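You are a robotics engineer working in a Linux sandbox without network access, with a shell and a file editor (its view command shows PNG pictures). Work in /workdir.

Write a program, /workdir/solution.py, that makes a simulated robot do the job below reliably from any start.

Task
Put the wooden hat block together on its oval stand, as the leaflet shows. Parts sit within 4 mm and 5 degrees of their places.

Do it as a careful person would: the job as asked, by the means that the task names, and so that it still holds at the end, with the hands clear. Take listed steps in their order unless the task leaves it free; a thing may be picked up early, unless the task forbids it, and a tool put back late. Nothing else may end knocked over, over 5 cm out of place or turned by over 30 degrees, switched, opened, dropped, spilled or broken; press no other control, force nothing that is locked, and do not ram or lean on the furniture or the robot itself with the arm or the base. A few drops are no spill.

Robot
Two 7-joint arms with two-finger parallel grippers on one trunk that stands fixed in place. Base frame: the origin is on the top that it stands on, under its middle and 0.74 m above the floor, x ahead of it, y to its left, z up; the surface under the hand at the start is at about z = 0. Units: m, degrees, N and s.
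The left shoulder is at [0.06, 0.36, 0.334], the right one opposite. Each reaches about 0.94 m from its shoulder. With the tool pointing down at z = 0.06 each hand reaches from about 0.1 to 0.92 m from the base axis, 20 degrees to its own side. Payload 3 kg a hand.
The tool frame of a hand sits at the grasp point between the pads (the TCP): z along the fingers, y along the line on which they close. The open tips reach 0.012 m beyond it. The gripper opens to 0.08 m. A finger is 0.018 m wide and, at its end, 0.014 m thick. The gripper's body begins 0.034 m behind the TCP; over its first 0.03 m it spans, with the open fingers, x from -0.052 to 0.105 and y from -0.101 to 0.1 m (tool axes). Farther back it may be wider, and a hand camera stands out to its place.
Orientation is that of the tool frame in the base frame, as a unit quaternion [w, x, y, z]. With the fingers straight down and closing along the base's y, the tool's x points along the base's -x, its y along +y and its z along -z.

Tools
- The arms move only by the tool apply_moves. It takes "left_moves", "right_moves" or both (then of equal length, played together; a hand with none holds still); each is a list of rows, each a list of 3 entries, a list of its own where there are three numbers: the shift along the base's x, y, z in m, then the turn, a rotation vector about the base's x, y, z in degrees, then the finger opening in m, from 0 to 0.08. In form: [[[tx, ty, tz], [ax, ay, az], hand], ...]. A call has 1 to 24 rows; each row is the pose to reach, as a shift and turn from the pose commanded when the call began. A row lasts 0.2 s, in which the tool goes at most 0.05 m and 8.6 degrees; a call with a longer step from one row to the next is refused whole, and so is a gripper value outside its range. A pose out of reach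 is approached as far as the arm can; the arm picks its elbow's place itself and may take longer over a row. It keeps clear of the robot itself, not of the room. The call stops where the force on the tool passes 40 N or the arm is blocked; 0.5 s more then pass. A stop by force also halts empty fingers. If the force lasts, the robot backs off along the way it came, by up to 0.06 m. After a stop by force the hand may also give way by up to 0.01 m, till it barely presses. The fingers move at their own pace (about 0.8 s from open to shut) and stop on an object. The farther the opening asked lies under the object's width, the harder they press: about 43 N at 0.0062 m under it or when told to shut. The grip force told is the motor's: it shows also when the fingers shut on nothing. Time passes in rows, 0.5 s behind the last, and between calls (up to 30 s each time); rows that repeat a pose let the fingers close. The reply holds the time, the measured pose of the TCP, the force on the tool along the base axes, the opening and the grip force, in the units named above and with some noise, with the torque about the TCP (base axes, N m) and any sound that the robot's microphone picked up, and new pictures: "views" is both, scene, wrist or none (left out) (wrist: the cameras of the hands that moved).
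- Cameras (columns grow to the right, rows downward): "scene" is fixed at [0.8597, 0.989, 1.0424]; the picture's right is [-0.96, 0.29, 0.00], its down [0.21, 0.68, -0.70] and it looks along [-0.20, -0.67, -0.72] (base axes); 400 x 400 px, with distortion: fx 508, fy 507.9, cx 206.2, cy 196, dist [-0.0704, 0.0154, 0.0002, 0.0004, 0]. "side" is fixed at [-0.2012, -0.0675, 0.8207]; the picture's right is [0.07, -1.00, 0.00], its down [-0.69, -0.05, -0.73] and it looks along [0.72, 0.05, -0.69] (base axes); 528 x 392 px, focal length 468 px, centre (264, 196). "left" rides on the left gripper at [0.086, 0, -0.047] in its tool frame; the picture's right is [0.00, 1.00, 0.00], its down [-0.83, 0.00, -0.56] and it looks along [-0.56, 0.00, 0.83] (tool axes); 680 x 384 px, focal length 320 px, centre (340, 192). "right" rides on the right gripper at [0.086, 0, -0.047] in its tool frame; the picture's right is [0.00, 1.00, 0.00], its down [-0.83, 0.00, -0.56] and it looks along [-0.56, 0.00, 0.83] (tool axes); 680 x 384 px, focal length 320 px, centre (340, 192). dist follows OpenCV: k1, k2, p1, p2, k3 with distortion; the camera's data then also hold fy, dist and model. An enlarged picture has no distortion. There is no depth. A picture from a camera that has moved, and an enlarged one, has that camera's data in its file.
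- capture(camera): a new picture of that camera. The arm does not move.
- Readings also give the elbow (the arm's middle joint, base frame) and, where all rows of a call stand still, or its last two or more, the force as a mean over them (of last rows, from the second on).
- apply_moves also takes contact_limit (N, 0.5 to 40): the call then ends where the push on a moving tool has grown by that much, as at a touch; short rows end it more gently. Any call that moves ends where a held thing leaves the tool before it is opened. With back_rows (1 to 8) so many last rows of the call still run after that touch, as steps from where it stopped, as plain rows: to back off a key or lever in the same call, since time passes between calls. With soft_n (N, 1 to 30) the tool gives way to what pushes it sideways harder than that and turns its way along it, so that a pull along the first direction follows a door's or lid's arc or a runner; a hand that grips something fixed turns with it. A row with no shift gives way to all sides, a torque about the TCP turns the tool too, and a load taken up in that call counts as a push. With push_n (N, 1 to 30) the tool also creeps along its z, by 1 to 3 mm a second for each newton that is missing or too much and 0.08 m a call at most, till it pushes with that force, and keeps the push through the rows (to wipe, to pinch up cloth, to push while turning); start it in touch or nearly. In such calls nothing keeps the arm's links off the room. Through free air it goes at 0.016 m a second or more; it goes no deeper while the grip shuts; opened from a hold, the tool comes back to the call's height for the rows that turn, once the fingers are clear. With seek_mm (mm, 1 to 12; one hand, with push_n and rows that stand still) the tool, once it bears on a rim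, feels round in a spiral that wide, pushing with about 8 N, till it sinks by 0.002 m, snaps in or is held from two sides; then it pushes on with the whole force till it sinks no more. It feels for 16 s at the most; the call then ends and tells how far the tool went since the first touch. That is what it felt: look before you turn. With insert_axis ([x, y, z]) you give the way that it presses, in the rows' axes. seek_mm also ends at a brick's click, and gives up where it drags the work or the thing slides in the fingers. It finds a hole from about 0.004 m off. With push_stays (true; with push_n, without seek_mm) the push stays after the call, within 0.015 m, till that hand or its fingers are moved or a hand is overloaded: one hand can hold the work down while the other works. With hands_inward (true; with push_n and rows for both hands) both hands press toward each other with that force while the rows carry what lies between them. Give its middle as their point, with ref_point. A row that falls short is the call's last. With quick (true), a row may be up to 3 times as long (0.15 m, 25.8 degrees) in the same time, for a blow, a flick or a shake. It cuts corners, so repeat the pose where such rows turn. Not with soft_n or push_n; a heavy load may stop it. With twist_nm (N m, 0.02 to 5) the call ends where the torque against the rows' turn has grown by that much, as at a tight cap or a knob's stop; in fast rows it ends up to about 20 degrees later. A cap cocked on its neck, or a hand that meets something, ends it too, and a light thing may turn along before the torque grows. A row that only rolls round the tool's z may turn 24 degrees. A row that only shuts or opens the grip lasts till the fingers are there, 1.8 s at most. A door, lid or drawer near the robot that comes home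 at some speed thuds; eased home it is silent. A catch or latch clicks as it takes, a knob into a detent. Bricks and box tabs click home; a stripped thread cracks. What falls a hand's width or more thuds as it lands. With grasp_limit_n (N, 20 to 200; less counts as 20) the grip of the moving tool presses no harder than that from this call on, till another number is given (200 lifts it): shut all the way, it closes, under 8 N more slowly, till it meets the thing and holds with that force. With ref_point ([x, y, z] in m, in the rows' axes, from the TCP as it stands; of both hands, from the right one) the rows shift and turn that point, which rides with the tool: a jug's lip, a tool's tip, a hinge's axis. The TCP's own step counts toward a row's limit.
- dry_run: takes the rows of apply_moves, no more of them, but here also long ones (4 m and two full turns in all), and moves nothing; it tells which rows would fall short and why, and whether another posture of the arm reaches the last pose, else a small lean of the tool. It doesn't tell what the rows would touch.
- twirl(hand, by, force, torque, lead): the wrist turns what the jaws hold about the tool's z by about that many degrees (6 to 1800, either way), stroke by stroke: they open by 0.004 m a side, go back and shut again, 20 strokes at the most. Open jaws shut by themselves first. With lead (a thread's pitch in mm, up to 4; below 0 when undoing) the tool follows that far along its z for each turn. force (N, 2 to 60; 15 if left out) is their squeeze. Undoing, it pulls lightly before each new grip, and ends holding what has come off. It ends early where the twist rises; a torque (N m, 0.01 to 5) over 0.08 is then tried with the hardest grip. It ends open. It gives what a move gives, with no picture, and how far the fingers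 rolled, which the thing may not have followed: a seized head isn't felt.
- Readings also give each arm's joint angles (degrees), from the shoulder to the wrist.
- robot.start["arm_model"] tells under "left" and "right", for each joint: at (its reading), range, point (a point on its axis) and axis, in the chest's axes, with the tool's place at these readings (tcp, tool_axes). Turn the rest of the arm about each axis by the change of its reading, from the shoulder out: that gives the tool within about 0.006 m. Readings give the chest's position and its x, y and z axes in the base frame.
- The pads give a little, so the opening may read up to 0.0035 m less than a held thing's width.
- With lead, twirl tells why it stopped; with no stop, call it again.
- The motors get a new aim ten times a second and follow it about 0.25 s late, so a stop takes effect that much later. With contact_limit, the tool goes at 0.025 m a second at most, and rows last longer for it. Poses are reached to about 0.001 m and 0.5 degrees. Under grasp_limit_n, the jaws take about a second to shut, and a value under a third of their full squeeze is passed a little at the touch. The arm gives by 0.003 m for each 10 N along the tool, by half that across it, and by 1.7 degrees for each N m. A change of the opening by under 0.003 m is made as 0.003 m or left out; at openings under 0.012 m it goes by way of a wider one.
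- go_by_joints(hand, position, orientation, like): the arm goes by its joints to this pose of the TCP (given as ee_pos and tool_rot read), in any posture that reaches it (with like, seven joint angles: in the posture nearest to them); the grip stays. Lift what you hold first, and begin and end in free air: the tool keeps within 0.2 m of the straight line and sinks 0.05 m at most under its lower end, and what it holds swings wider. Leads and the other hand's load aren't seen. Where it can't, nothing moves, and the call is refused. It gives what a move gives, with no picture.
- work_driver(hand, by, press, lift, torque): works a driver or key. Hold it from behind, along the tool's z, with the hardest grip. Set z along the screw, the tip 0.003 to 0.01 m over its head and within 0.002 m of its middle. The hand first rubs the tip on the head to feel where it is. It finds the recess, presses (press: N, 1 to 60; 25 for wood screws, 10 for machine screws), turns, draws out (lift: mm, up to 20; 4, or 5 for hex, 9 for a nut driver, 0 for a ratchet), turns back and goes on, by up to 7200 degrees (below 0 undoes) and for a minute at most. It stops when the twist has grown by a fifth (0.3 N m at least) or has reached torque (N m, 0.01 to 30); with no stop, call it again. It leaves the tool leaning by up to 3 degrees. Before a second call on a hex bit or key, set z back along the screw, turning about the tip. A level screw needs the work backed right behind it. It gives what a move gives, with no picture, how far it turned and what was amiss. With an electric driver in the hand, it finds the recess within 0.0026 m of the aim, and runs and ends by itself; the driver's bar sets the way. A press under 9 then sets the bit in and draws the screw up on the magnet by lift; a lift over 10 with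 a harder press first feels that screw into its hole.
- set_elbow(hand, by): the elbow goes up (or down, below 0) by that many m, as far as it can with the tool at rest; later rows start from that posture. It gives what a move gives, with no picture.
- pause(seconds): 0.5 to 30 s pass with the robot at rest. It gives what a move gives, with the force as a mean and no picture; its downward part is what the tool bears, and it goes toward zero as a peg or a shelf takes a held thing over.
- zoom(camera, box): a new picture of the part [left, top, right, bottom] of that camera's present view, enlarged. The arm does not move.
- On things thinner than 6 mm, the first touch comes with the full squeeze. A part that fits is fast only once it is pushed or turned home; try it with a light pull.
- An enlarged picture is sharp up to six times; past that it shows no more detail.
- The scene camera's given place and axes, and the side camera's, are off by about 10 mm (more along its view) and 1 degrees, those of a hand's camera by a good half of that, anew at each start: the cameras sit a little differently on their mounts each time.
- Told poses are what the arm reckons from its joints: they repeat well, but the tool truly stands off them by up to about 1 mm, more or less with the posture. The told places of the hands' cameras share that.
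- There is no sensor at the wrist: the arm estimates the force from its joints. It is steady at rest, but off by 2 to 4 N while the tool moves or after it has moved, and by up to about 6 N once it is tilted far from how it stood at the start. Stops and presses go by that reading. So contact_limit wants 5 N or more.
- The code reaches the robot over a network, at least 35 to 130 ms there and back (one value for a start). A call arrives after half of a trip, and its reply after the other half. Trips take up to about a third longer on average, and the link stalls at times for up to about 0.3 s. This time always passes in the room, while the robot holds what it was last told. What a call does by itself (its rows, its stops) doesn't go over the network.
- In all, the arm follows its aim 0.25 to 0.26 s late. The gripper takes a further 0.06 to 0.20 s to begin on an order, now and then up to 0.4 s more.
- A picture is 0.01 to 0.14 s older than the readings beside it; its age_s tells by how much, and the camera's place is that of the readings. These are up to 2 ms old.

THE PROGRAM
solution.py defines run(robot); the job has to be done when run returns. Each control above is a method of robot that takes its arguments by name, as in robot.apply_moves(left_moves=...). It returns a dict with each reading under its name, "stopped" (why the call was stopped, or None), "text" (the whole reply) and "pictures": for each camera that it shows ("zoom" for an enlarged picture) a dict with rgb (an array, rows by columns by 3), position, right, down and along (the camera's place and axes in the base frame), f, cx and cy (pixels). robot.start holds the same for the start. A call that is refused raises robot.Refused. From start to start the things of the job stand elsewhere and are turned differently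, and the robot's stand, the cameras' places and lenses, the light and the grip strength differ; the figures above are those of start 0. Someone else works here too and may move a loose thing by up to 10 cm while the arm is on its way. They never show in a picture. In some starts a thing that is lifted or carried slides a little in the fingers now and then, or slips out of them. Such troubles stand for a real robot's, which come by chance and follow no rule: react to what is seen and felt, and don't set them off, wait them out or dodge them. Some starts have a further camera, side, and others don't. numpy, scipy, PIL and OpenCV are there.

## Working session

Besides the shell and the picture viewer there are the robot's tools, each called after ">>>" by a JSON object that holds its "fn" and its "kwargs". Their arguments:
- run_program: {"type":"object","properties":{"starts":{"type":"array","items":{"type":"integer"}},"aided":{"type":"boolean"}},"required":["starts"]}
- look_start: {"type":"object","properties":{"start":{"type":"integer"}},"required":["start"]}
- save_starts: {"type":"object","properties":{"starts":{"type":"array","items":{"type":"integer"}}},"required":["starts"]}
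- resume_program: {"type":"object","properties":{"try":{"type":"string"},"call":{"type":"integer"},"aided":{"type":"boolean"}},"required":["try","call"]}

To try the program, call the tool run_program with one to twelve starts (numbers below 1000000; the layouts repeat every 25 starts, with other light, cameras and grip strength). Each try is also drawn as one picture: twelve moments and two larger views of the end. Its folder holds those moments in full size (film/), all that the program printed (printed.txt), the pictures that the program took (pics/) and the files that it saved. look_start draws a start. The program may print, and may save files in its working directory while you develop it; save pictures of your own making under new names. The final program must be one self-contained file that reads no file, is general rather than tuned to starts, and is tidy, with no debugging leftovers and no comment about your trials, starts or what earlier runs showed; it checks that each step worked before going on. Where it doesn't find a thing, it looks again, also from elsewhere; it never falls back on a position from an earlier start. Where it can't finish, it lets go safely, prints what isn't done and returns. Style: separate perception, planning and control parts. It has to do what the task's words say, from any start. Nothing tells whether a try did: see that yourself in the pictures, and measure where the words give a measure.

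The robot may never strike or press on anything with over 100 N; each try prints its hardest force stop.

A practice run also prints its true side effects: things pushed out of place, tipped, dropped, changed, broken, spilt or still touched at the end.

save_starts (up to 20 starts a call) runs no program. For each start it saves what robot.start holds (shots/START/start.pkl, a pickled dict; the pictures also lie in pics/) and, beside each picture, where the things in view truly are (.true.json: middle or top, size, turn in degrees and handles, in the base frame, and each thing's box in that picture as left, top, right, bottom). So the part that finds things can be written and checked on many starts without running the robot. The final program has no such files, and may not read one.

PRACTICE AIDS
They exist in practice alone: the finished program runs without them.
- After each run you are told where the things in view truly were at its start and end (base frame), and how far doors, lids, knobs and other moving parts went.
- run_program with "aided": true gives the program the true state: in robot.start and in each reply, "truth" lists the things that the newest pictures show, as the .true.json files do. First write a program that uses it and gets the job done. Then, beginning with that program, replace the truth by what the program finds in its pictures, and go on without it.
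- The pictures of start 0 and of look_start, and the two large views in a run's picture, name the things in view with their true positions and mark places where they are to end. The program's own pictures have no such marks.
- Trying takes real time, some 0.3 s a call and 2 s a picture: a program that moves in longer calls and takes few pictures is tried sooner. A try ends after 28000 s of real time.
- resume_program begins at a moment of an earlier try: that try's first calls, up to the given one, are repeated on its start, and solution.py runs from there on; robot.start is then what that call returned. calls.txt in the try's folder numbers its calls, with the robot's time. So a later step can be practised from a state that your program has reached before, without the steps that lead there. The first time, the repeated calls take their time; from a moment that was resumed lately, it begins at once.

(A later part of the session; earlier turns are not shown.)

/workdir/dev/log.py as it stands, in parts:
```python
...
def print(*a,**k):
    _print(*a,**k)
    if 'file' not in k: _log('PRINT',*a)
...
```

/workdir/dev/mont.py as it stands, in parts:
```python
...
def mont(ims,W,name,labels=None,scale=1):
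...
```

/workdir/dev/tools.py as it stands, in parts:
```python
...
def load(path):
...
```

```bash
cd /workdir/runs; grep -n 'PLAN 8.6s None' 067_start10/log.txt; awk 'NR>=1' 067_start10/log.txt | sed -n "$(grep -n 'PLAN 0.5s right lo' 067_start10/log.txt | head -1 | cut -d: -f1),+75p" | cut -c1-230; ls 067_start10/pics | head -80 | tr '\n' ' '
```

```text
150:PLAN 8.6s None
PLAN 0.5s right lo at [0.434, 0.289, 0.012] grasp [0.0, 0.0, 0.075] lean 0 seat True [0.566, -0.033, 0.026] q [60.0, 44.0, 0.0, 71.0, 0.0, 65.0, -35.0]
#122 swing r [0.43, 0.29, 0.21]
  track 1v 0.4s bo 29 100% 0.3 0.0|lo 117 99% 0.4 0.1|lo 61 97% 0.8 0.5|sh 18 85% 0.0 0.0|ke 193 85% 0.4 0.1|
#124 t247 r 3r d[-0.0, -0.4, -63.1] a[-0.0, 0.2, -0.1] o64 cl12.0 -> [434.1, 288.3, 146.7] F[-1.1, 0.5, -0.4] w63.8  
  track 1v 0.4s bo 32 100% 0.2 0.0|lo 161 98% 0.2 0.0|lo 70 97% 0.4 0.4|ke 147 75% 0.1 0.0|
#126 t251 r 3r d[-0.6, 0.1, -60.2] a[-0.2, 0.2, 0.1] o64 cl12.0 -> [433.3, 288.3, 86.4] F[-1.5, 0.0, 0.2] w63.8  
#127 t252 r 3r d[0.0, 0.0, 0.0] a[0, 0, 0] o0 clNone -> [432.9, 288.3, 86.6] F[-2.0, -0.3, 0.4] w49.6  
#128 t254 r 2r d[0.0, 0.0, 12.0] a[0.0, 0.0, 0.0] o0 clNone -> [433.0, 288.1, 98.7] F[-0.5, 1.1, -3.2] w49.6  
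  track 1v 0.3s bo 18 99% 0.0 0.0|*lo 137 98% 1.1 0.5|lo 74 96% 0.2 0.2|ke 81 77% 0.3 0.1|
#130 t258 r 13r d[-0.0, -150.0, 52.8] a[-0.2, -0.2, -8.6] o0 clNone -> [433.1, 138.3, 151.1] F[-0.6, 0.1, -3.4] w40.5  
  track 1v 0.8s le 32 73% 0.3 0.2|st 49 95% 0.3 0.0|br 146 69% 0.4 0.0|*lo 121 61% 15.3 9.7|lo 112 99% 0.6 0.3|sh 35 69% 0.2 0.0|sh 61 57% 1.1 0.0|
PRINT Setback: the long crown piece slid in the fingers
#132 t260 r 1r d[0.0, 0.0, 20.0] a[0.0, 0.0, 0.0] o0 clNone -> [433.2, 138.5, 171.5] F[-0.2, 0.8, -3.0] w40.5  
WITHDRAWN
  track 1v 0.9s le 24 88% 0.2 0.1|st 46 97% 0.1 0.0|br 126 77% 0.1 0.0|*lo 113 57% 0.5 0.5|lo 99 99% 0.4 0.2|sh 77 87% 0.2 0.2|sh 82 67% 0.3 0.6|
#134 t263 r 13r d[120.0, -165.0, -17.2] a[9.7, -3.3, 0.8] o0 clNone -> [440.3, 86.9, 157.8] F[-0.3, -0.8, 0.2] w12.6 STOP stopped in row 8 (right hand): the force on the tool passed its limit  
PRINT Setback: the long crown piece slipped out of the fingers
#135 t264 r 3r d[-3.5, -10.1, 79.0] a[0.0, 0.0, 0.0] o0 clNone -> [436.1, 76.8, 234.8] F[-1.3, 0.9, -0.6] w0.0  
WITHDRAWN
#136 swing r [0.4, -0.52, 0.42]
#137 swing l [0.49, 0.45, 0.47]
#139 swing l [0.45, 0.15, 0.47]
#141 swing l [0.54, 0.15, 0.49]
#143 swing l [0.54, 0.54, 0.46]
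#145 swing l [0.4, 0.52, 0.42]
#146 swing r [0.49, -0.45, 0.47]
#148 swing r [0.45, -0.15, 0.47]
#150 swing r [0.54, -0.15, 0.49]
#152 swing r [0.54, -0.54, 0.46]
#154 swing r [0.4, -0.52, 0.42]
  track 8v 2.2s bo 1161 94% 0.2 0.1|le 251 86% 0.4 0.2|st 524 71% 0.2 0.1|br 817 75% 0.2 0.1|br 874 60% 0.3 0.2|lo 331 92% 1.7 0.4|sh 156 90% 0.2 0.2|sh 248 73% 0.5 0.4|ke 255 91% 0.3 0.0|
search 8v 3s missing []
PLAN 8.6s None
STROKE 704s [0.432, 0.108, 0.011] 174 CD None
#155 swing l [0.62, 0.24, 0.21]
  track 1v 0.3s bo 168 99% 0.6 0.1|le 25 68% 0.2 0.0|st 68 70% 0.3 0.0|br 30 77% 0.1 0.0|br 172 78% 0.1 0.0|lo 136 94% 0.4 0.4|lo 74 89% 0.5 0.2|sh 113 79% 0.2 0.1|sh 137 90% 5.5 3.5|ke 214 90% 0.4 0.0|
#157 t337 l 3r d[0.4, -0.2, -63.5] a[0.0, -0.3, -0.4] o68 cl12.0 -> [622.8, 239.4, 146.7] F[0.1, -0.4, 1.8] w68.3  
  track 1v 0.3s bo 189 98% 0.3 0.0|st 35 63% 0.1 0.0|br 67 72% 0.2 0.0|lo 32 86% 0.2 0.1|lo 61 85% 0.2 0.3|sh 165 80% 0.1 0.2|sh 203 93% 0.4 0.1|ke 187 84% 0.1 0.1|
#159 t341 l 4r d[0.6, -0.1, -60.2] a[0.3, 0.1, -0.1] o68 cl12.0 -> [624.1, 239.4, 86.1] F[-1.6, -2.4, 0.8] w68.3  
#160 t343 l 3r d[0.0, 0.0, 0.0] a[0, 0, 0] o0 clNone -> [624.1, 239.3, 86.2] F[-1.6, -2.3, 1.2] w53.3  
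#161 t344 l 2r d[0.0, 0.0, 12.0] a[0.0, 0.0, 0.0] o0 clNone -> [623.5, 239.3, 98.1] F[-1.9, -1.2, 0.4] w53.3  
  track 1v 0.3s bo 187 100% 0.1 0.0|*sh 88 99% 2.5 1.1|sh 154 75% 0.4 0.1|ke 136 87% 0.3 0.1|
#163 t347 l 6r d[15.0, 0.0, 96.4] a[0.0, 0.0, -0.0] o0 clNone -> [638.8, 239.5, 194.4] F[-1.9, -1.7, -1.5] w53.1  
  track 1v 0.3s bo 147 100% 0.1 0.0|st 70 66% 0.2 0.1|br 20 56% 0.2 0.0|br 158 77% 0.0 0.0|lo 74 95% 0.5 0.5|lo 24 13% 0.2 0.1|*sh 92 85% 3.9 4.1|sh 147 2% 0.0 0.0|ke 209 89% 0.3 0.1|
#165 t351 l 15r d[-234.0, -54.0, -14.9] a[-0.2, -0.3, -0.1] o0 clNone -> [404.6, 185.7, 179.6] F[-1.5, -0.2, 0.9] w53.1  
  track 1v 0.2s bo 139 95% 0.2 0.0|le 51 70% 0.5 0.2|lo 110 96% 1.1 0.1|lo 18 0% 0.0 0.0|*sh 91 85% 1.4 0.5|
#167 t355 l 15r d[-66.1, -201.4, -75.1] a[0.1, 0.1, 0.0] o0 clNone -> [338.7, -16.0, 103.9] F[-1.0, -0.9, 0.5] w53.1  
  track 1v 0.1s bo 131 100% 0.3 0.0|le 18 88% 0.6 0.0|st 92 96% 0.4 0.0|br 57 97% 1.0 0.3|br 70 91% 1.0 0.5|lo 90 95% 0.5 0.2|*sh 91 98% 0.6 0.3|
#169 t358 l 14r d[44.8, -254.7, 0.4] a[-0.2, -0.4, -0.1] o0 clNone -> [383.2, -270.5, 104.5] F[-2.9, -1.4, 0.6] w53.1  
#170 swing r [0.44, -0.47, 0.27]
  track 2v 0.3s bo 112 99% 0.1 0.0|st 148 77% 0.0 0.1|br 109 58% 1.1 0.3|*sh 199 86% 0.3 0.3|
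#173 t364 l 2r d[6.4, -6.7, -6.5] a[0.6, 3.5, -0.2] o0 cl12.0 -> [390.1, -277.2, 98.6] F[-2.4, -0.9, 0.5] w53.1  
  track 2v 0.3s bo 100 98% 0.2 0.0|st 105 70% 0.1 0.0|br 69 29% 0.3 0.1|*sh 195 88% 0.4 0.2|
#176 t365 l 1r d[-0.3, 0.4, -0.4] a[0.0, 0.5, -0.2] o0 cl12.0 -> [389.1, -277.0, 98.3] F[-2.2, -1.5, 0.4] w53.1  
#177 t367 l 1r d[0.7, 0.2, -21.1] a[0.1, -0.2, 0.2] o0 cl9.0 -> [390.4, -277.0, 85.3] F[-0.1, -3.0, 1.8] w53.1 STOP stopped in row 1 (left hand): the force on the tool changed by as much 
#178 t368 l 3r d[0.0, 0.0, 0.0] a[0, 0, 0] o63 clNone -> [390.4, -277.0, 85.3] F[-0.4, -3.2, 1.5] w63.2  
#179 t371 l 9r d[3.0, -0.8, 124.7] a[0.0, 0.0, 0.0] o63 clNone -> [392.9, -277.2, 210.1] F[0.9, -2.2, 2.6] w63.2  
  track 2v 0.6s bo 206 100% 0.4 0.0|le 53 65% 0.3 0.1|st 186 73% 0.3 0.2|br 258 58% 0.5 0.0|br 49 80% 0.4 0.1|sh 302 93% 1.3 0.0|
SEATED br 1.0 0.8 0.0|br -1.4 -0.8 -0.1|
PLAN 2.2s right sh at [0.612, 0.155, 0.013] grasp [0.0, 0.0, 0.075] lean 0 seat False [0.429, 0.342, 0.01] q [42.0, 50.0, 0.0, 60.0, 2.0, 73.0, -137.0]
#182 swing l [0.4, 0.52, 0.42]
#183 swing r [0.62, 0.16, 0.21]
  track 1v 0.3s bo 200 97% 0.9 0.0|st 155 74% 0.2 0.1|br 146 79% 0.3 0.1|br 247 81% 1.3 0.0|lo 85 95% 0.9 0.1|lo LOST|sh LOST|ke 99 96% 0.2 0.1|
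PRINT Setback: the long crown piece is no longer where it was
WITHDRAWN
#185 swing r [0.4, -0.52, 0.42]
#186 swing l [0.49, 0.45, 0.47]
#188 swing l [0.45, 0.15, 0.47]
#190 swing l [0.54, 0.15, 0.49]
#192 swing l [0.54, 0.54, 0.46]
#194 swing l [0.4, 0.52, 0.42]
  track 4v 0.5s bo 521 97% 1.0 0.0|le 118 91% 0.5 0.1|st 213 87% 0.1 0.0|br 409 77% 0.3 0.0|br 389 75% 0.3 0.2|lo 314 95% 0.6 0.5|sh 67 93% 0.3 0.1|ke 213 93% 0.1 0.1|
search 4v 21s missing ['sh']
#195 swing r [0.49, -0.45, 0.47]
#197 swing r [0.45, -0.15, 0.47]
#199 swing r [0.54, -0.15, 0.49]
000_left.json 000_left.png 000_right.json 000_right.png 000_scene.json 000_scene.png 000_side.json 000_side.png 005_left.json 005_left.png 007_left.json 007_left.png 010_left.json 010_left.png 012_left.json 012_left.png 016_right.json 016_right.png 018_right.json 018_right.png 021_right.json 021_right.png 023_right.json 023_right.png 028_left.json 028_left.png 031_left.json 031_left.png 036_left.json 036_left.png 038_left.json 038_left.png 042_left.json 042_left.png 043_zoom.json 043_zoom.png 046_left.json 046_left.png 047_zoom.json 047_zoom.png 057_left.json 057_left.png 058_zoom.json 058_zoom.png 062_right.json 062_right.png 065_right.json 065_right.png 070_right.json 070_right.png 080_right.json 080_right.png 082_right.json 082_right.png 085_right.json 085_right.png 087_right.json 087_right.png 091_left.json 091_left.png 093_left.json 093_left.png 098_left.json 098_left.png 1006_left.json 1006_left.png 1008_left.json 1008_left.png 100_left.json 100_left.png 1010_left.json 1010_left.png 1012_left.json 1012_left.png 1015_right.json 1015_right.png 1017_right.json 1017_right.png 1019_right.json 1019_right.png 
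```

```bash
cd /workdir/dev; cat mont.py; cat pics.py; python - <<'E'
from mont import mont
from PIL import Image
import numpy as np
R='/workdir/runs/067_start10/pics/'
ns='133_right 138_left 140_left 156_left 158_left 162_left 164_left 166_left'.split()
mont([np.array(Image.open(R+n+'.png').convert('RGB')) for n in ns],2,'../v/m.png',ns)
E
```

```text
import pickle,sys,cv2,numpy as np
from PIL import Image
def mont(ims,W,name,labels=None,scale=1):
    h=max(i.shape[0] for i in ims); w=max(i.shape[1] for i in ims)
    out=np.zeros((h*((len(ims)+W-1)//W),w*W,3),np.uint8)
    for k,i in enumerate(ims):
        i=np.ascontiguousarray(i).copy()
        if labels is not None: cv2.putText(i,str(labels[k]),(5,22),0,0.7,(255,0,0),2)
        out[k//W*h:k//W*h+i.shape[0],k%W*w:k%W*w+i.shape[1]]=i
    if scale!=1: out=cv2.resize(out,None,fx=scale,fy=scale,interpolation=cv2.INTER_AREA if scale<1 else cv2.INTER_CUBIC)
    Image.fromarray(out).save(name)
if __name__=='__main__':
    L=pickle.load(open(sys.argv[1],'rb'))['log']; idx=eval(sys.argv[2]); print(len(L))
    mont([L[i]['rgb'] for i in idx],int(sys.argv[3]),'v/m.png',list(idx),float(sys.argv[4]) if len(sys.argv)>4 else 1)
from tools import *
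import sys
D,shots=load(f'../runs/{sys.argv[1]}/rec.pkl'); a,b=int(sys.argv[2]),int(sys.argv[3]); H=int(sys.argv[4]) if len(sys.argv)>4 else 300
ims=[cv2.resize(i:=x['pic']['rgb'],None,fx=H/i.shape[0],fy=H/i.shape[0]) for x in shots if a<=x['call']<=b]
rows=[[]]
for i in ims:
    if sum(j.shape[1] for j in rows[-1])+i.shape[1]>1300: rows.append([])
    rows[-1].append(i)
from PIL import Image
Image.fromarray(np.vstack([np.pad(np.hstack(r),((0,0),(0,1300-sum(j.shape[1] for j in r)),(0,0))) for r in rows])).save('../v/m.png')Traceback (most recent call last):
  File "<stdin>", line 6, in <module>
    fp = builtins.open(filename, "rb")
FileNotFoundError: [Errno 2] No such file or directory: '/workdir/runs/067_start10/pics/133_right.png'
```

View /workdir/v/m.png

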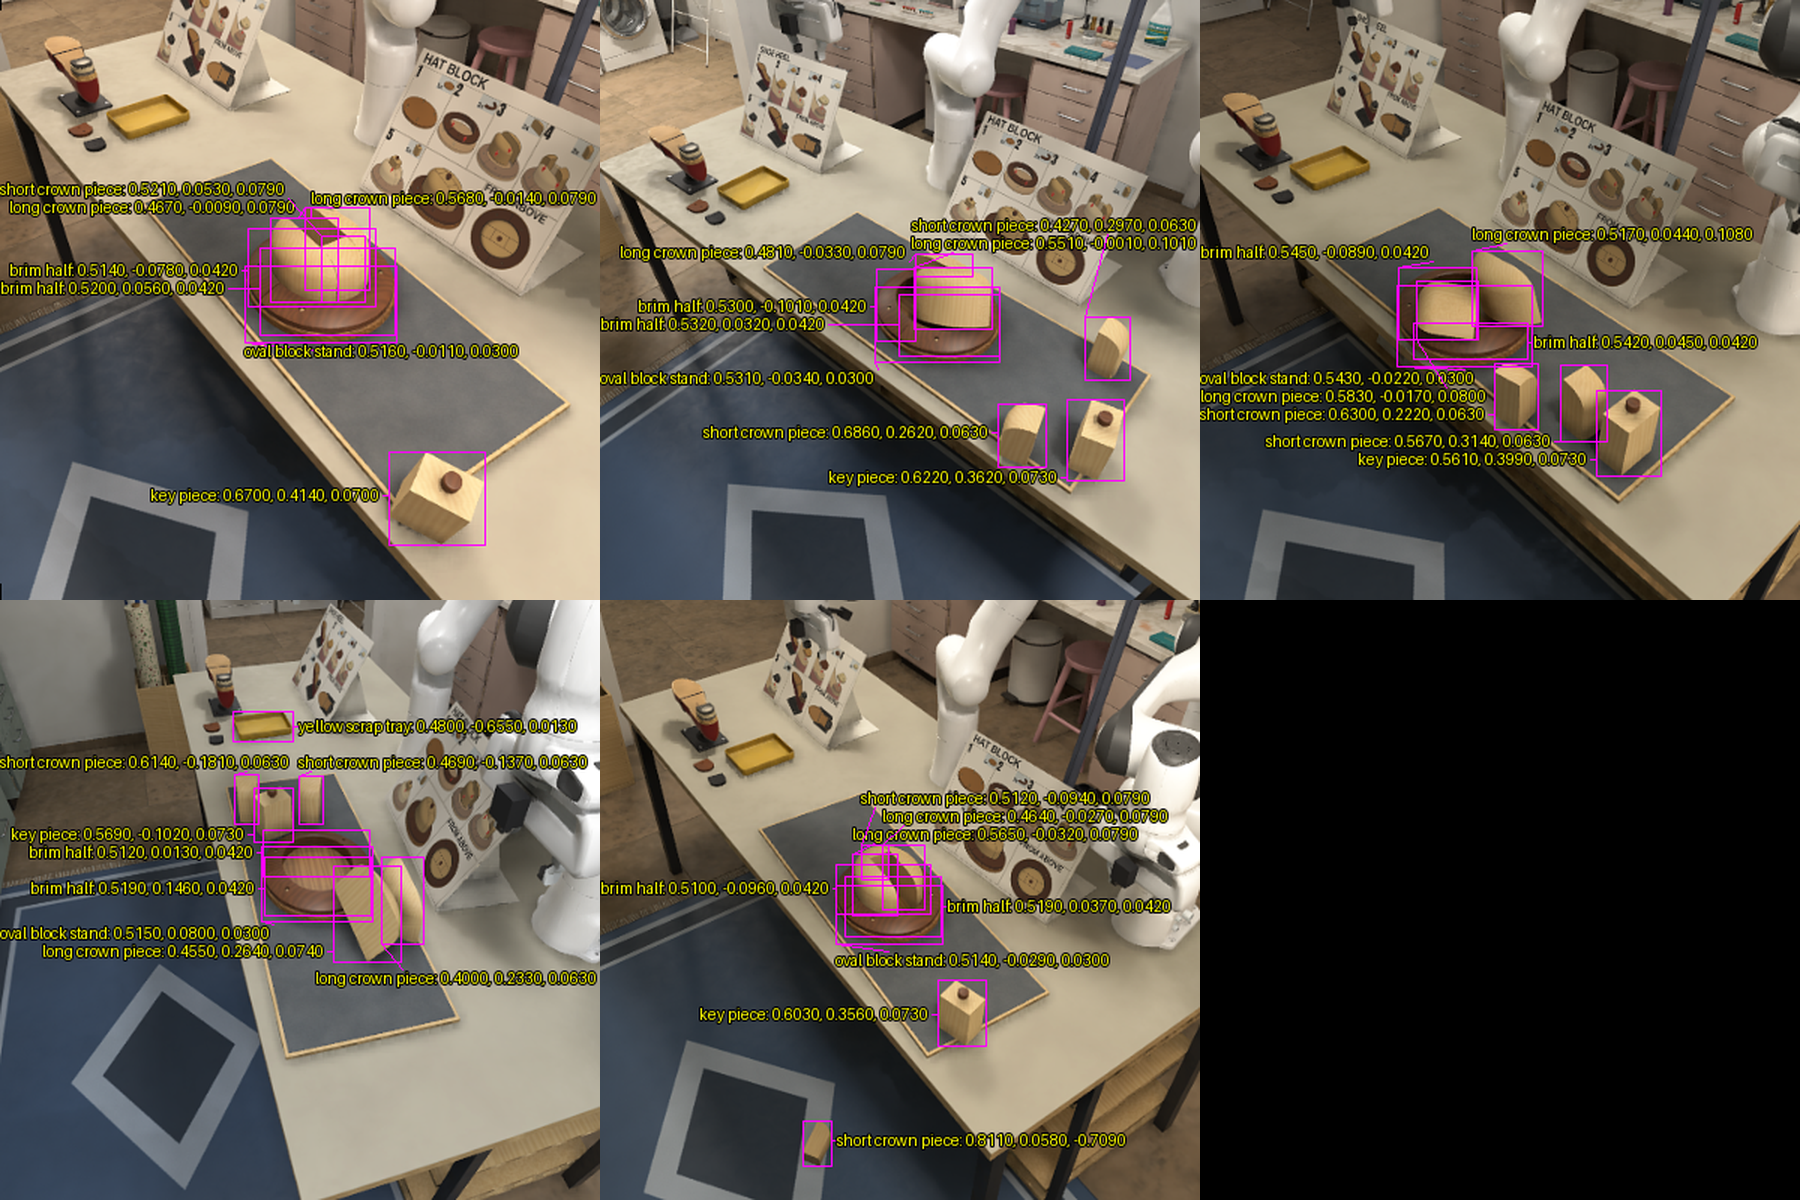

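```bash
cd /workdir/dev; export OMP_NUM_THREADS=1 OPENBLAS_NUM_THREADS=1; python - <<'E'
from tools import *
from mont import mont
D,shots=load('../runs/067_start10/rec.pkl')
S=[x for x in shots if 128<=x['call']<=166]
print([x['call'] for x in S])
want=[129,131,133,140,142,156,158,162,164,166]
S=[min(S,key=lambda x:abs(x['call']-w)) for w in want]
mont([x['pic']['rgb'] for x in S],2,'../v/m.png',[x['call'] for x in S])
print(D['log'][133][2]['text'][:600])
E
```

```text
[129, 131, 133, 138, 140, 142, 144, 147, 149, 151, 153, 156, 158, 162, 164, 166]
time_s: 263.2
left_ee_pos: [0.4007, 0.5193, 0.4201]
left_tool_rot: [0.0, 0.002, 1.0, -0.003]
left_wrist_force: [2.0, -0.9, 2.1]
left_torque: [0.11, 0.19, -0.13]
left_width: 0.0
left_finger_force: 27.2
left_joint angles: [-26.1, -33.2, 0.7, 137.7, 0.7, 75.6, -25.9]
left_elbow: [-0.0329, 0.3129, 0.644]
right_ee_pos: [0.4403, 0.0869, 0.1578]
right_tool_rot: [0.079, -0.685, 0.723, 0.041]
right_wrist_force: [-0.3, -0.8, 0.2]
right_torque: [-0.06, -0.16, -0.03]
right_width: 0.0126
right_finger_force: 0.0
right_joint angles: [46.2, 17.7, 3.1, 126.5, 6.4, 26.6, -43.3]
right_elbow: [0.1769, -0.2308, 0.
```

View /workdir/v/m.png

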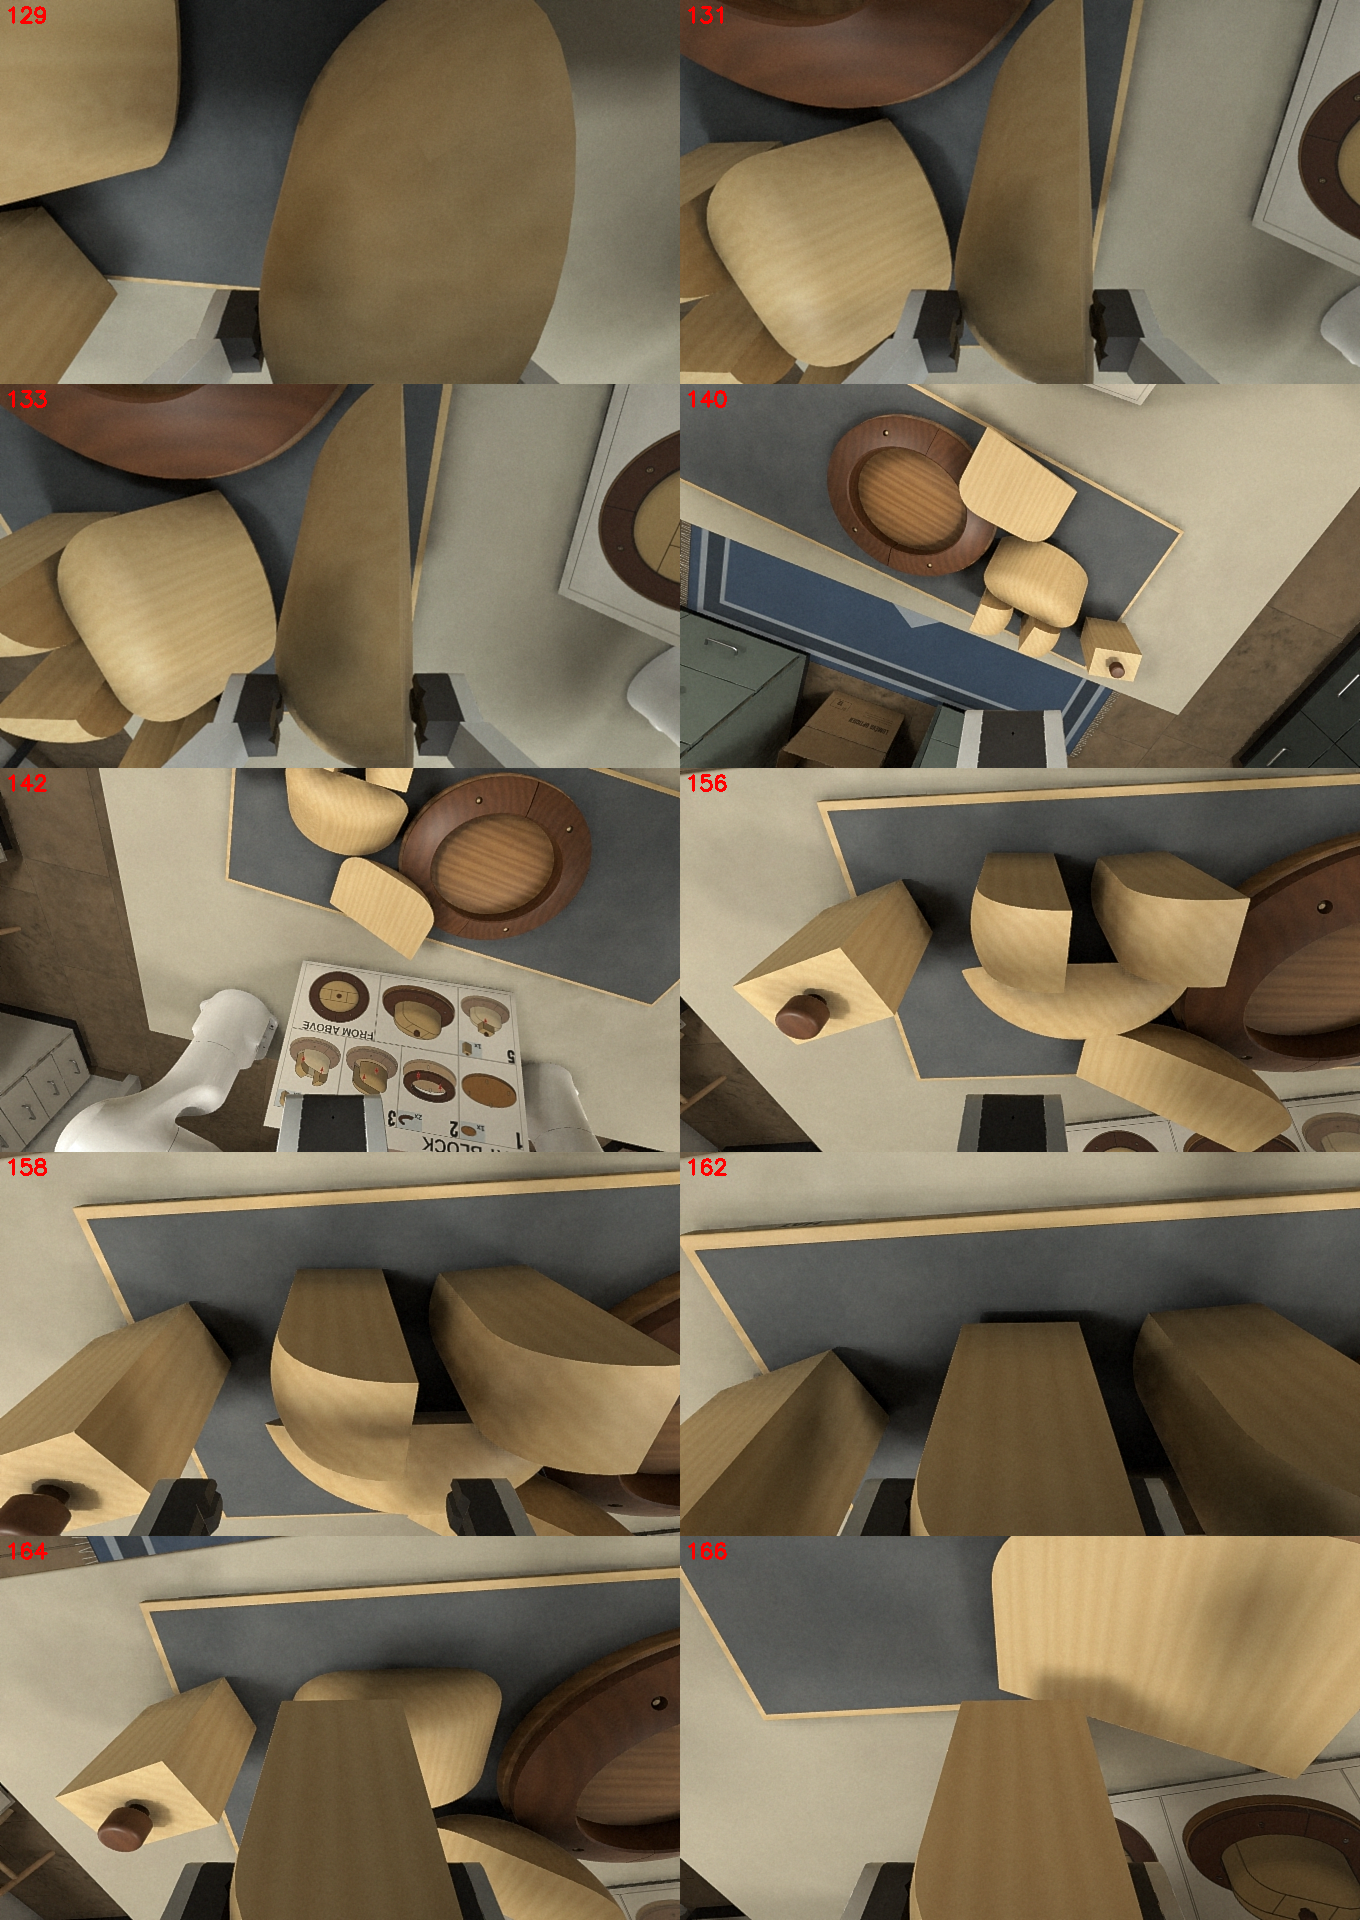

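```bash
cd /workdir/runs; for f in $(grep -l "search 16v.*missing \['" 0[3-6]*/log.txt); do d=$(dirname $f); echo "$d $(grep -c "search 16v.*missing \['" $f) $(grep "search 16v.*missing \['" $f | sed 's/.*missing//' | uniq | tr '\n' ' ' | cut -c1-80) :: $(tail -1 $d/printed.txt | cut -c1-70)"; done; ls | wc -l
```

```text
035_start12 3  ['sh']  :: Not done: there is no way to take hold of the short crown piece. Not i
036_start20 1  ['le', 'st', 'lo', 'sh', 'sh', 'ke']  :: Not done: can't find the leaflet, stand, long crown piece, short crown
041_start42 1  ['st', 'br', 'br', 'lo', 'lo', 'sh', 'sh', 'ke']  :: Not done: can't find the stand, brim half, brim half, long crown piece
042_start44 1  ['st', 'br', 'br', 'lo', 'lo', 'sh', 'sh']  :: Not done: can't find the stand, brim half, brim half, long crown piece
043_start44 1  ['st', 'br', 'br', 'lo', 'sh']  :: Not done: can't find the stand, brim half, brim half, long crown piece
047_start59 7  ['ke']  :: Not done: can't find the key piece. Not in place: key piece
050_start67 1  ['sh']  :: Not done: can't find the short crown piece. Not in place: short crown 
050_start84 2  ['sh']  :: Not done: can't find the short crown piece. Not in place: short crown 
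052_start66 1  ['st', 'br', 'br', 'lo', 'sh']  :: Not done: can't find the stand, brim half, brim half, long crown piece
062_start132 1  ['st']  :: Not done: can't find the stand. Not in place: brim half, brim half, lo
065_start118 1  ['sh']  :: Not done: can't find the short crown piece. Not in place: short crown 
065_start8 1  ['sh']  :: The hat block is put together.
067_start10 38  ['sh']  :: Not done: can't find the short crown piece. Not in place: short crown 
067_start3 33  ['sh']  :: Not done: can't find the short crown piece. Not in place: short crown 
067_start4 1  ['lo']  :: Not done: there is no way to take hold of the long crown piece. Not in
067_start5 1  ['lo']  :: The hat block is put together.
067_start6 1  ['lo']  :: Not done: can't find the stand, brim half, long crown piece. Not in pl
227
```

```bash
cd /workdir/dev; cat t49.py; cat tools.py; cat t64.py; cat t69.py
```

```text
from t44 import *
print({s.name:len(g) for s,g in GRASPS.items()})
def state(run,call):
    job=job_at(run,call); job.scene.table=table_of(run)
    D=pickle.load(open(f'../runs/{run}/rec.pkl','rb'))
    later=[x for x in D['notes'] if x[0]>call]
    for t,T in zip(job.scene.things,(later or D['notes'][-1:])[0][2]):
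        if t.pose is None: t.pose=T
    job.assembly.confirm(); return job
if __name__=='__main__':
  for call in (224,252):
    job=state('051_start66',call); t=time.time(); r=job.planner.next_transfer()
    print(call,f'{time.time()-t:.1f}s',r and (r.hand,r.grasp.pose[:3,2:].T,r.goal.pose[:3].round(2).tolist()))
  job=state('051_start66',173); h=job.hold; print(h.slide_since(h.planned.pose),h.part.pose[:3,3])
  t=time.time(); g,path=job.planner.delivery(h,job.planner.spots(h.part,enough_space=0.07)); print(time.time()-t,g.pose[:3,3],[T[:3,3].round(3).tolist() for T in path])
import lib
from lib import *
import pickle,glob,json,time
from mont import mont
np.set_printoptions(precision=3,suppress=True,linewidth=160)
def load(path):
    D=pickle.load(open(path,'rb'))
    class R: start=D['start']
    body=Body(R); shots=[]; truth={}
    for i,(n,kw,r) in enumerate(D['log']):
        body.state={**body.state,**r}
        if n in('capture','zoom'):
            shots.append(dict(cam=kw['camera'],pic=r['pictures'][kw['camera'] if n=='capture' else 'zoom'],clouds=body.clouds('left')+body.clouds('right'),call=i+1,state=body.state))
    return D,shots
def truths(D):
    seen={}
    for r in [D['start']]+[r for _,_,r in D['log']]:
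        t=r.get('truth') or []
        if isinstance(t,dict): t=t.get('things',[])
        for x in t: seen[(x['name'],tuple(x['centre']))]=x
    return list(seen.values())
def from_truth(t):
    sh={'oval':STAND,'brim':BRIM,'long':LONG,'shor':SHORT,'key ':KEY,'hat ':BOARD,'leaf':getattr(lib,'LEAFLET',None)}.get(t['name'][:4])
    if not sh or (t['name'][:4]=='leaf' and t['centre'][1]<-.45): return None
    T=pose(t['centre'])@turn(Z,t['yaw'])
    if t['tilt']>60: T=T@turn(X,-90)
    return Estimate(sh,T@pose(-sh.middle))
def draw(v,things,S=1,reach=2):
    im=cv2.resize(np.uint8(np.clip(v.rgb*(0.6+0.4*v.clear[...,None]),0,1)*255),None,fx=S,fy=S,interpolation=cv2.INTER_CUBIC)
    for s in sight_all([v],things,things,reach):
        for u,m,w in zip(v.project(apply(s.thing.pose,s.points)),s.misses()/s.slack,s.weights):
            q=np.round((u+.5)*S-.5).astype(int); cv2.circle(im,(int(q[0]),int(q[1])),1,(0,255,0) if abs(m)<1 and w>.3 else (255,0,0) if w>.3 else (0,0,255),-1)
    return im
def looks(path):
    """(call, views, things) for each track of a logged run"""
    D,shots=load(path if path.endswith('.pkl') else f'../runs/{path}/rec.pkl'); out=[]
    for call,n,poses,mounts,errs in D['notes']:
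        sh=[x for x in shots if x['call']<=call][-n:]; M={h:Estimate(pose=m) for h,m in zip(HANDS,mounts)}
        def mk(sh=sh,M=M,errs=errs):
            vs=[View(x['pic'],M[x['cam']],x['clouds']) for x in sh]
            for v,e in zip(vs,errs): v.error.pose=e
            return vs
        out.append((call,mk,[Estimate(s,T) for s,T in zip((BOARD,LEAFLET,STAND)+LEAFLET_ORDER,poses) if T is not None]))
    return out
def job_at(run,call):
    """A Job in the state of a logged run after that call (scene of the last track before it)"""
    D=pickle.load(open(f'../runs/{run}/rec.pkl','rb'))
    class R: start=D['start']
    job=Job(R)
    for _,_,r in D['log'][:call]: job.body.state={**job.body.state,**r}
    c,n,poses,mounts,errs=[x for x in D['notes'] if x[0]<=call][-1]
    for t,T in zip(job.scene.things,poses): t.pose=T
    for m,T in zip(job.scene.mounts.values(),mounts): m.pose=T
    for h in HANDS:
        if 0.015<job.body.width(h) and job.body.state[h+'_finger_force']>15:
            T=job.body.tool(h); p=min([p for p in job.scene.parts if p.pose is not None],key=lambda p:p.shape.distance(apply(inverse(p.pose),T[:3,3][None]))[0])
            G=inverse(p.pose)@T; job.hold=Hold(h,p,G,min(GRASPS[p.shape],key=lambda g:np.linalg.norm(twist_between(g.pose,G)*[10,10,10,1,1,1])))
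    return job
import pickle,sys
from lib import *
from PIL import Image
run=sys.argv[1]; upto=int(sys.argv[2])
R=pickle.load(open(f'../runs/{run}/rec.pkl','rb'))
st=R['start']
class FR: start=st
body=Body(FR); sc=Scene(); views=[]
for i,(name,kw,r) in enumerate(R['log'][:upto]):
    if 'refused' in r: continue
    body.state={**body.state,**r}
    if name=='capture':
        h=kw['camera']; views.append(View(r['pictures'][h],sc.mounts[h],body.clouds('left')+body.clouds('right')))
print(len(views))
sc.search(views)
for t in sc.found(): print(t.shape.name,t.pose[:3,3].round(3),round(heading(t.pose[:3,0])))
c=sc.table.corners; print(np.unique(c[:,:2].round(3),axis=0))
print('board corners',apply(sc.board.pose,BOARD.corners)[:4].round(3))
vol=Volume(views)
ev=vol.evidence('table')[...,0]
im=np.dstack([np.uint8(np.clip(ev*127+127,0,255)),np.uint8(vol.table_top*255),np.zeros(ev.shape,np.uint8)])
Image.fromarray(cv2.resize(im,None,fx=3,fy=3,interpolation=cv2.INTER_NEAREST)).save('../v/m.png')
pickle.dump((sc.table,[t.pose for t in sc.things]),open('/tmp/sc118.pkl','wb'))
from t68 import *
P,F,M,D,last,table=pickle.load(open('/tmp/sc143.pkl','rb'))
for t,T,f in zip(sc.things,P,F): t.pose,t.flat=T,f
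for m,T in zip(sc.mounts.values(),M): m.pose=T
sc.doubt=D; sc.table=table; sc.last_seen[sc.parts[1]]=last
views=[V(n) for n in '087_left 089_left 092_left 094_left 098_right 100_right 102_right 105_right'.split()]
sc.track(views)
def rep(g): return (np.round(apply(g.pose,g.shape.middle),3).tolist(),round(heading(g.pose[:3,0])),round(angle_between(g.pose[:3,2],Z)),round(sc._merit(views,g),2),np.round(support(views,g,sc.found()),2).tolist())
if __name__=='__main__':
    vol=Volume(views); pat=PATTERNS[BRIM]
    for known in ([t for t in sc.found() if t is not sc.board],[sc.parts[0]],[]):
        print('known',len(known))
        for T in pat.proposals(vol,vol.evidence('dark',known),[0.026,0.045],True):
            t=time.time(); gs=sc._guesses(views,BRIM,T,(34,)+sc.COARSE)
            print('  ',np.round(apply(T,BRIM.middle),3),round(heading(T[:3,0])),round(T[2,2]),[rep(g) for g in gs],round(time.time()-t,2))
    T=pose([0.505,0.1,0.064])@turn(Z,96)@turn(Y,15)@pose(-BRIM.middle)
    g=sc._guesses(views,BRIM,T,sc.COARSE)[0]; print(rep(g)); pickle.dump(g.pose,open('/tmp/true143.pkl','wb'))
    draw(views,[g],sc.stand.pose[:3,3]+0.03*Z)
```

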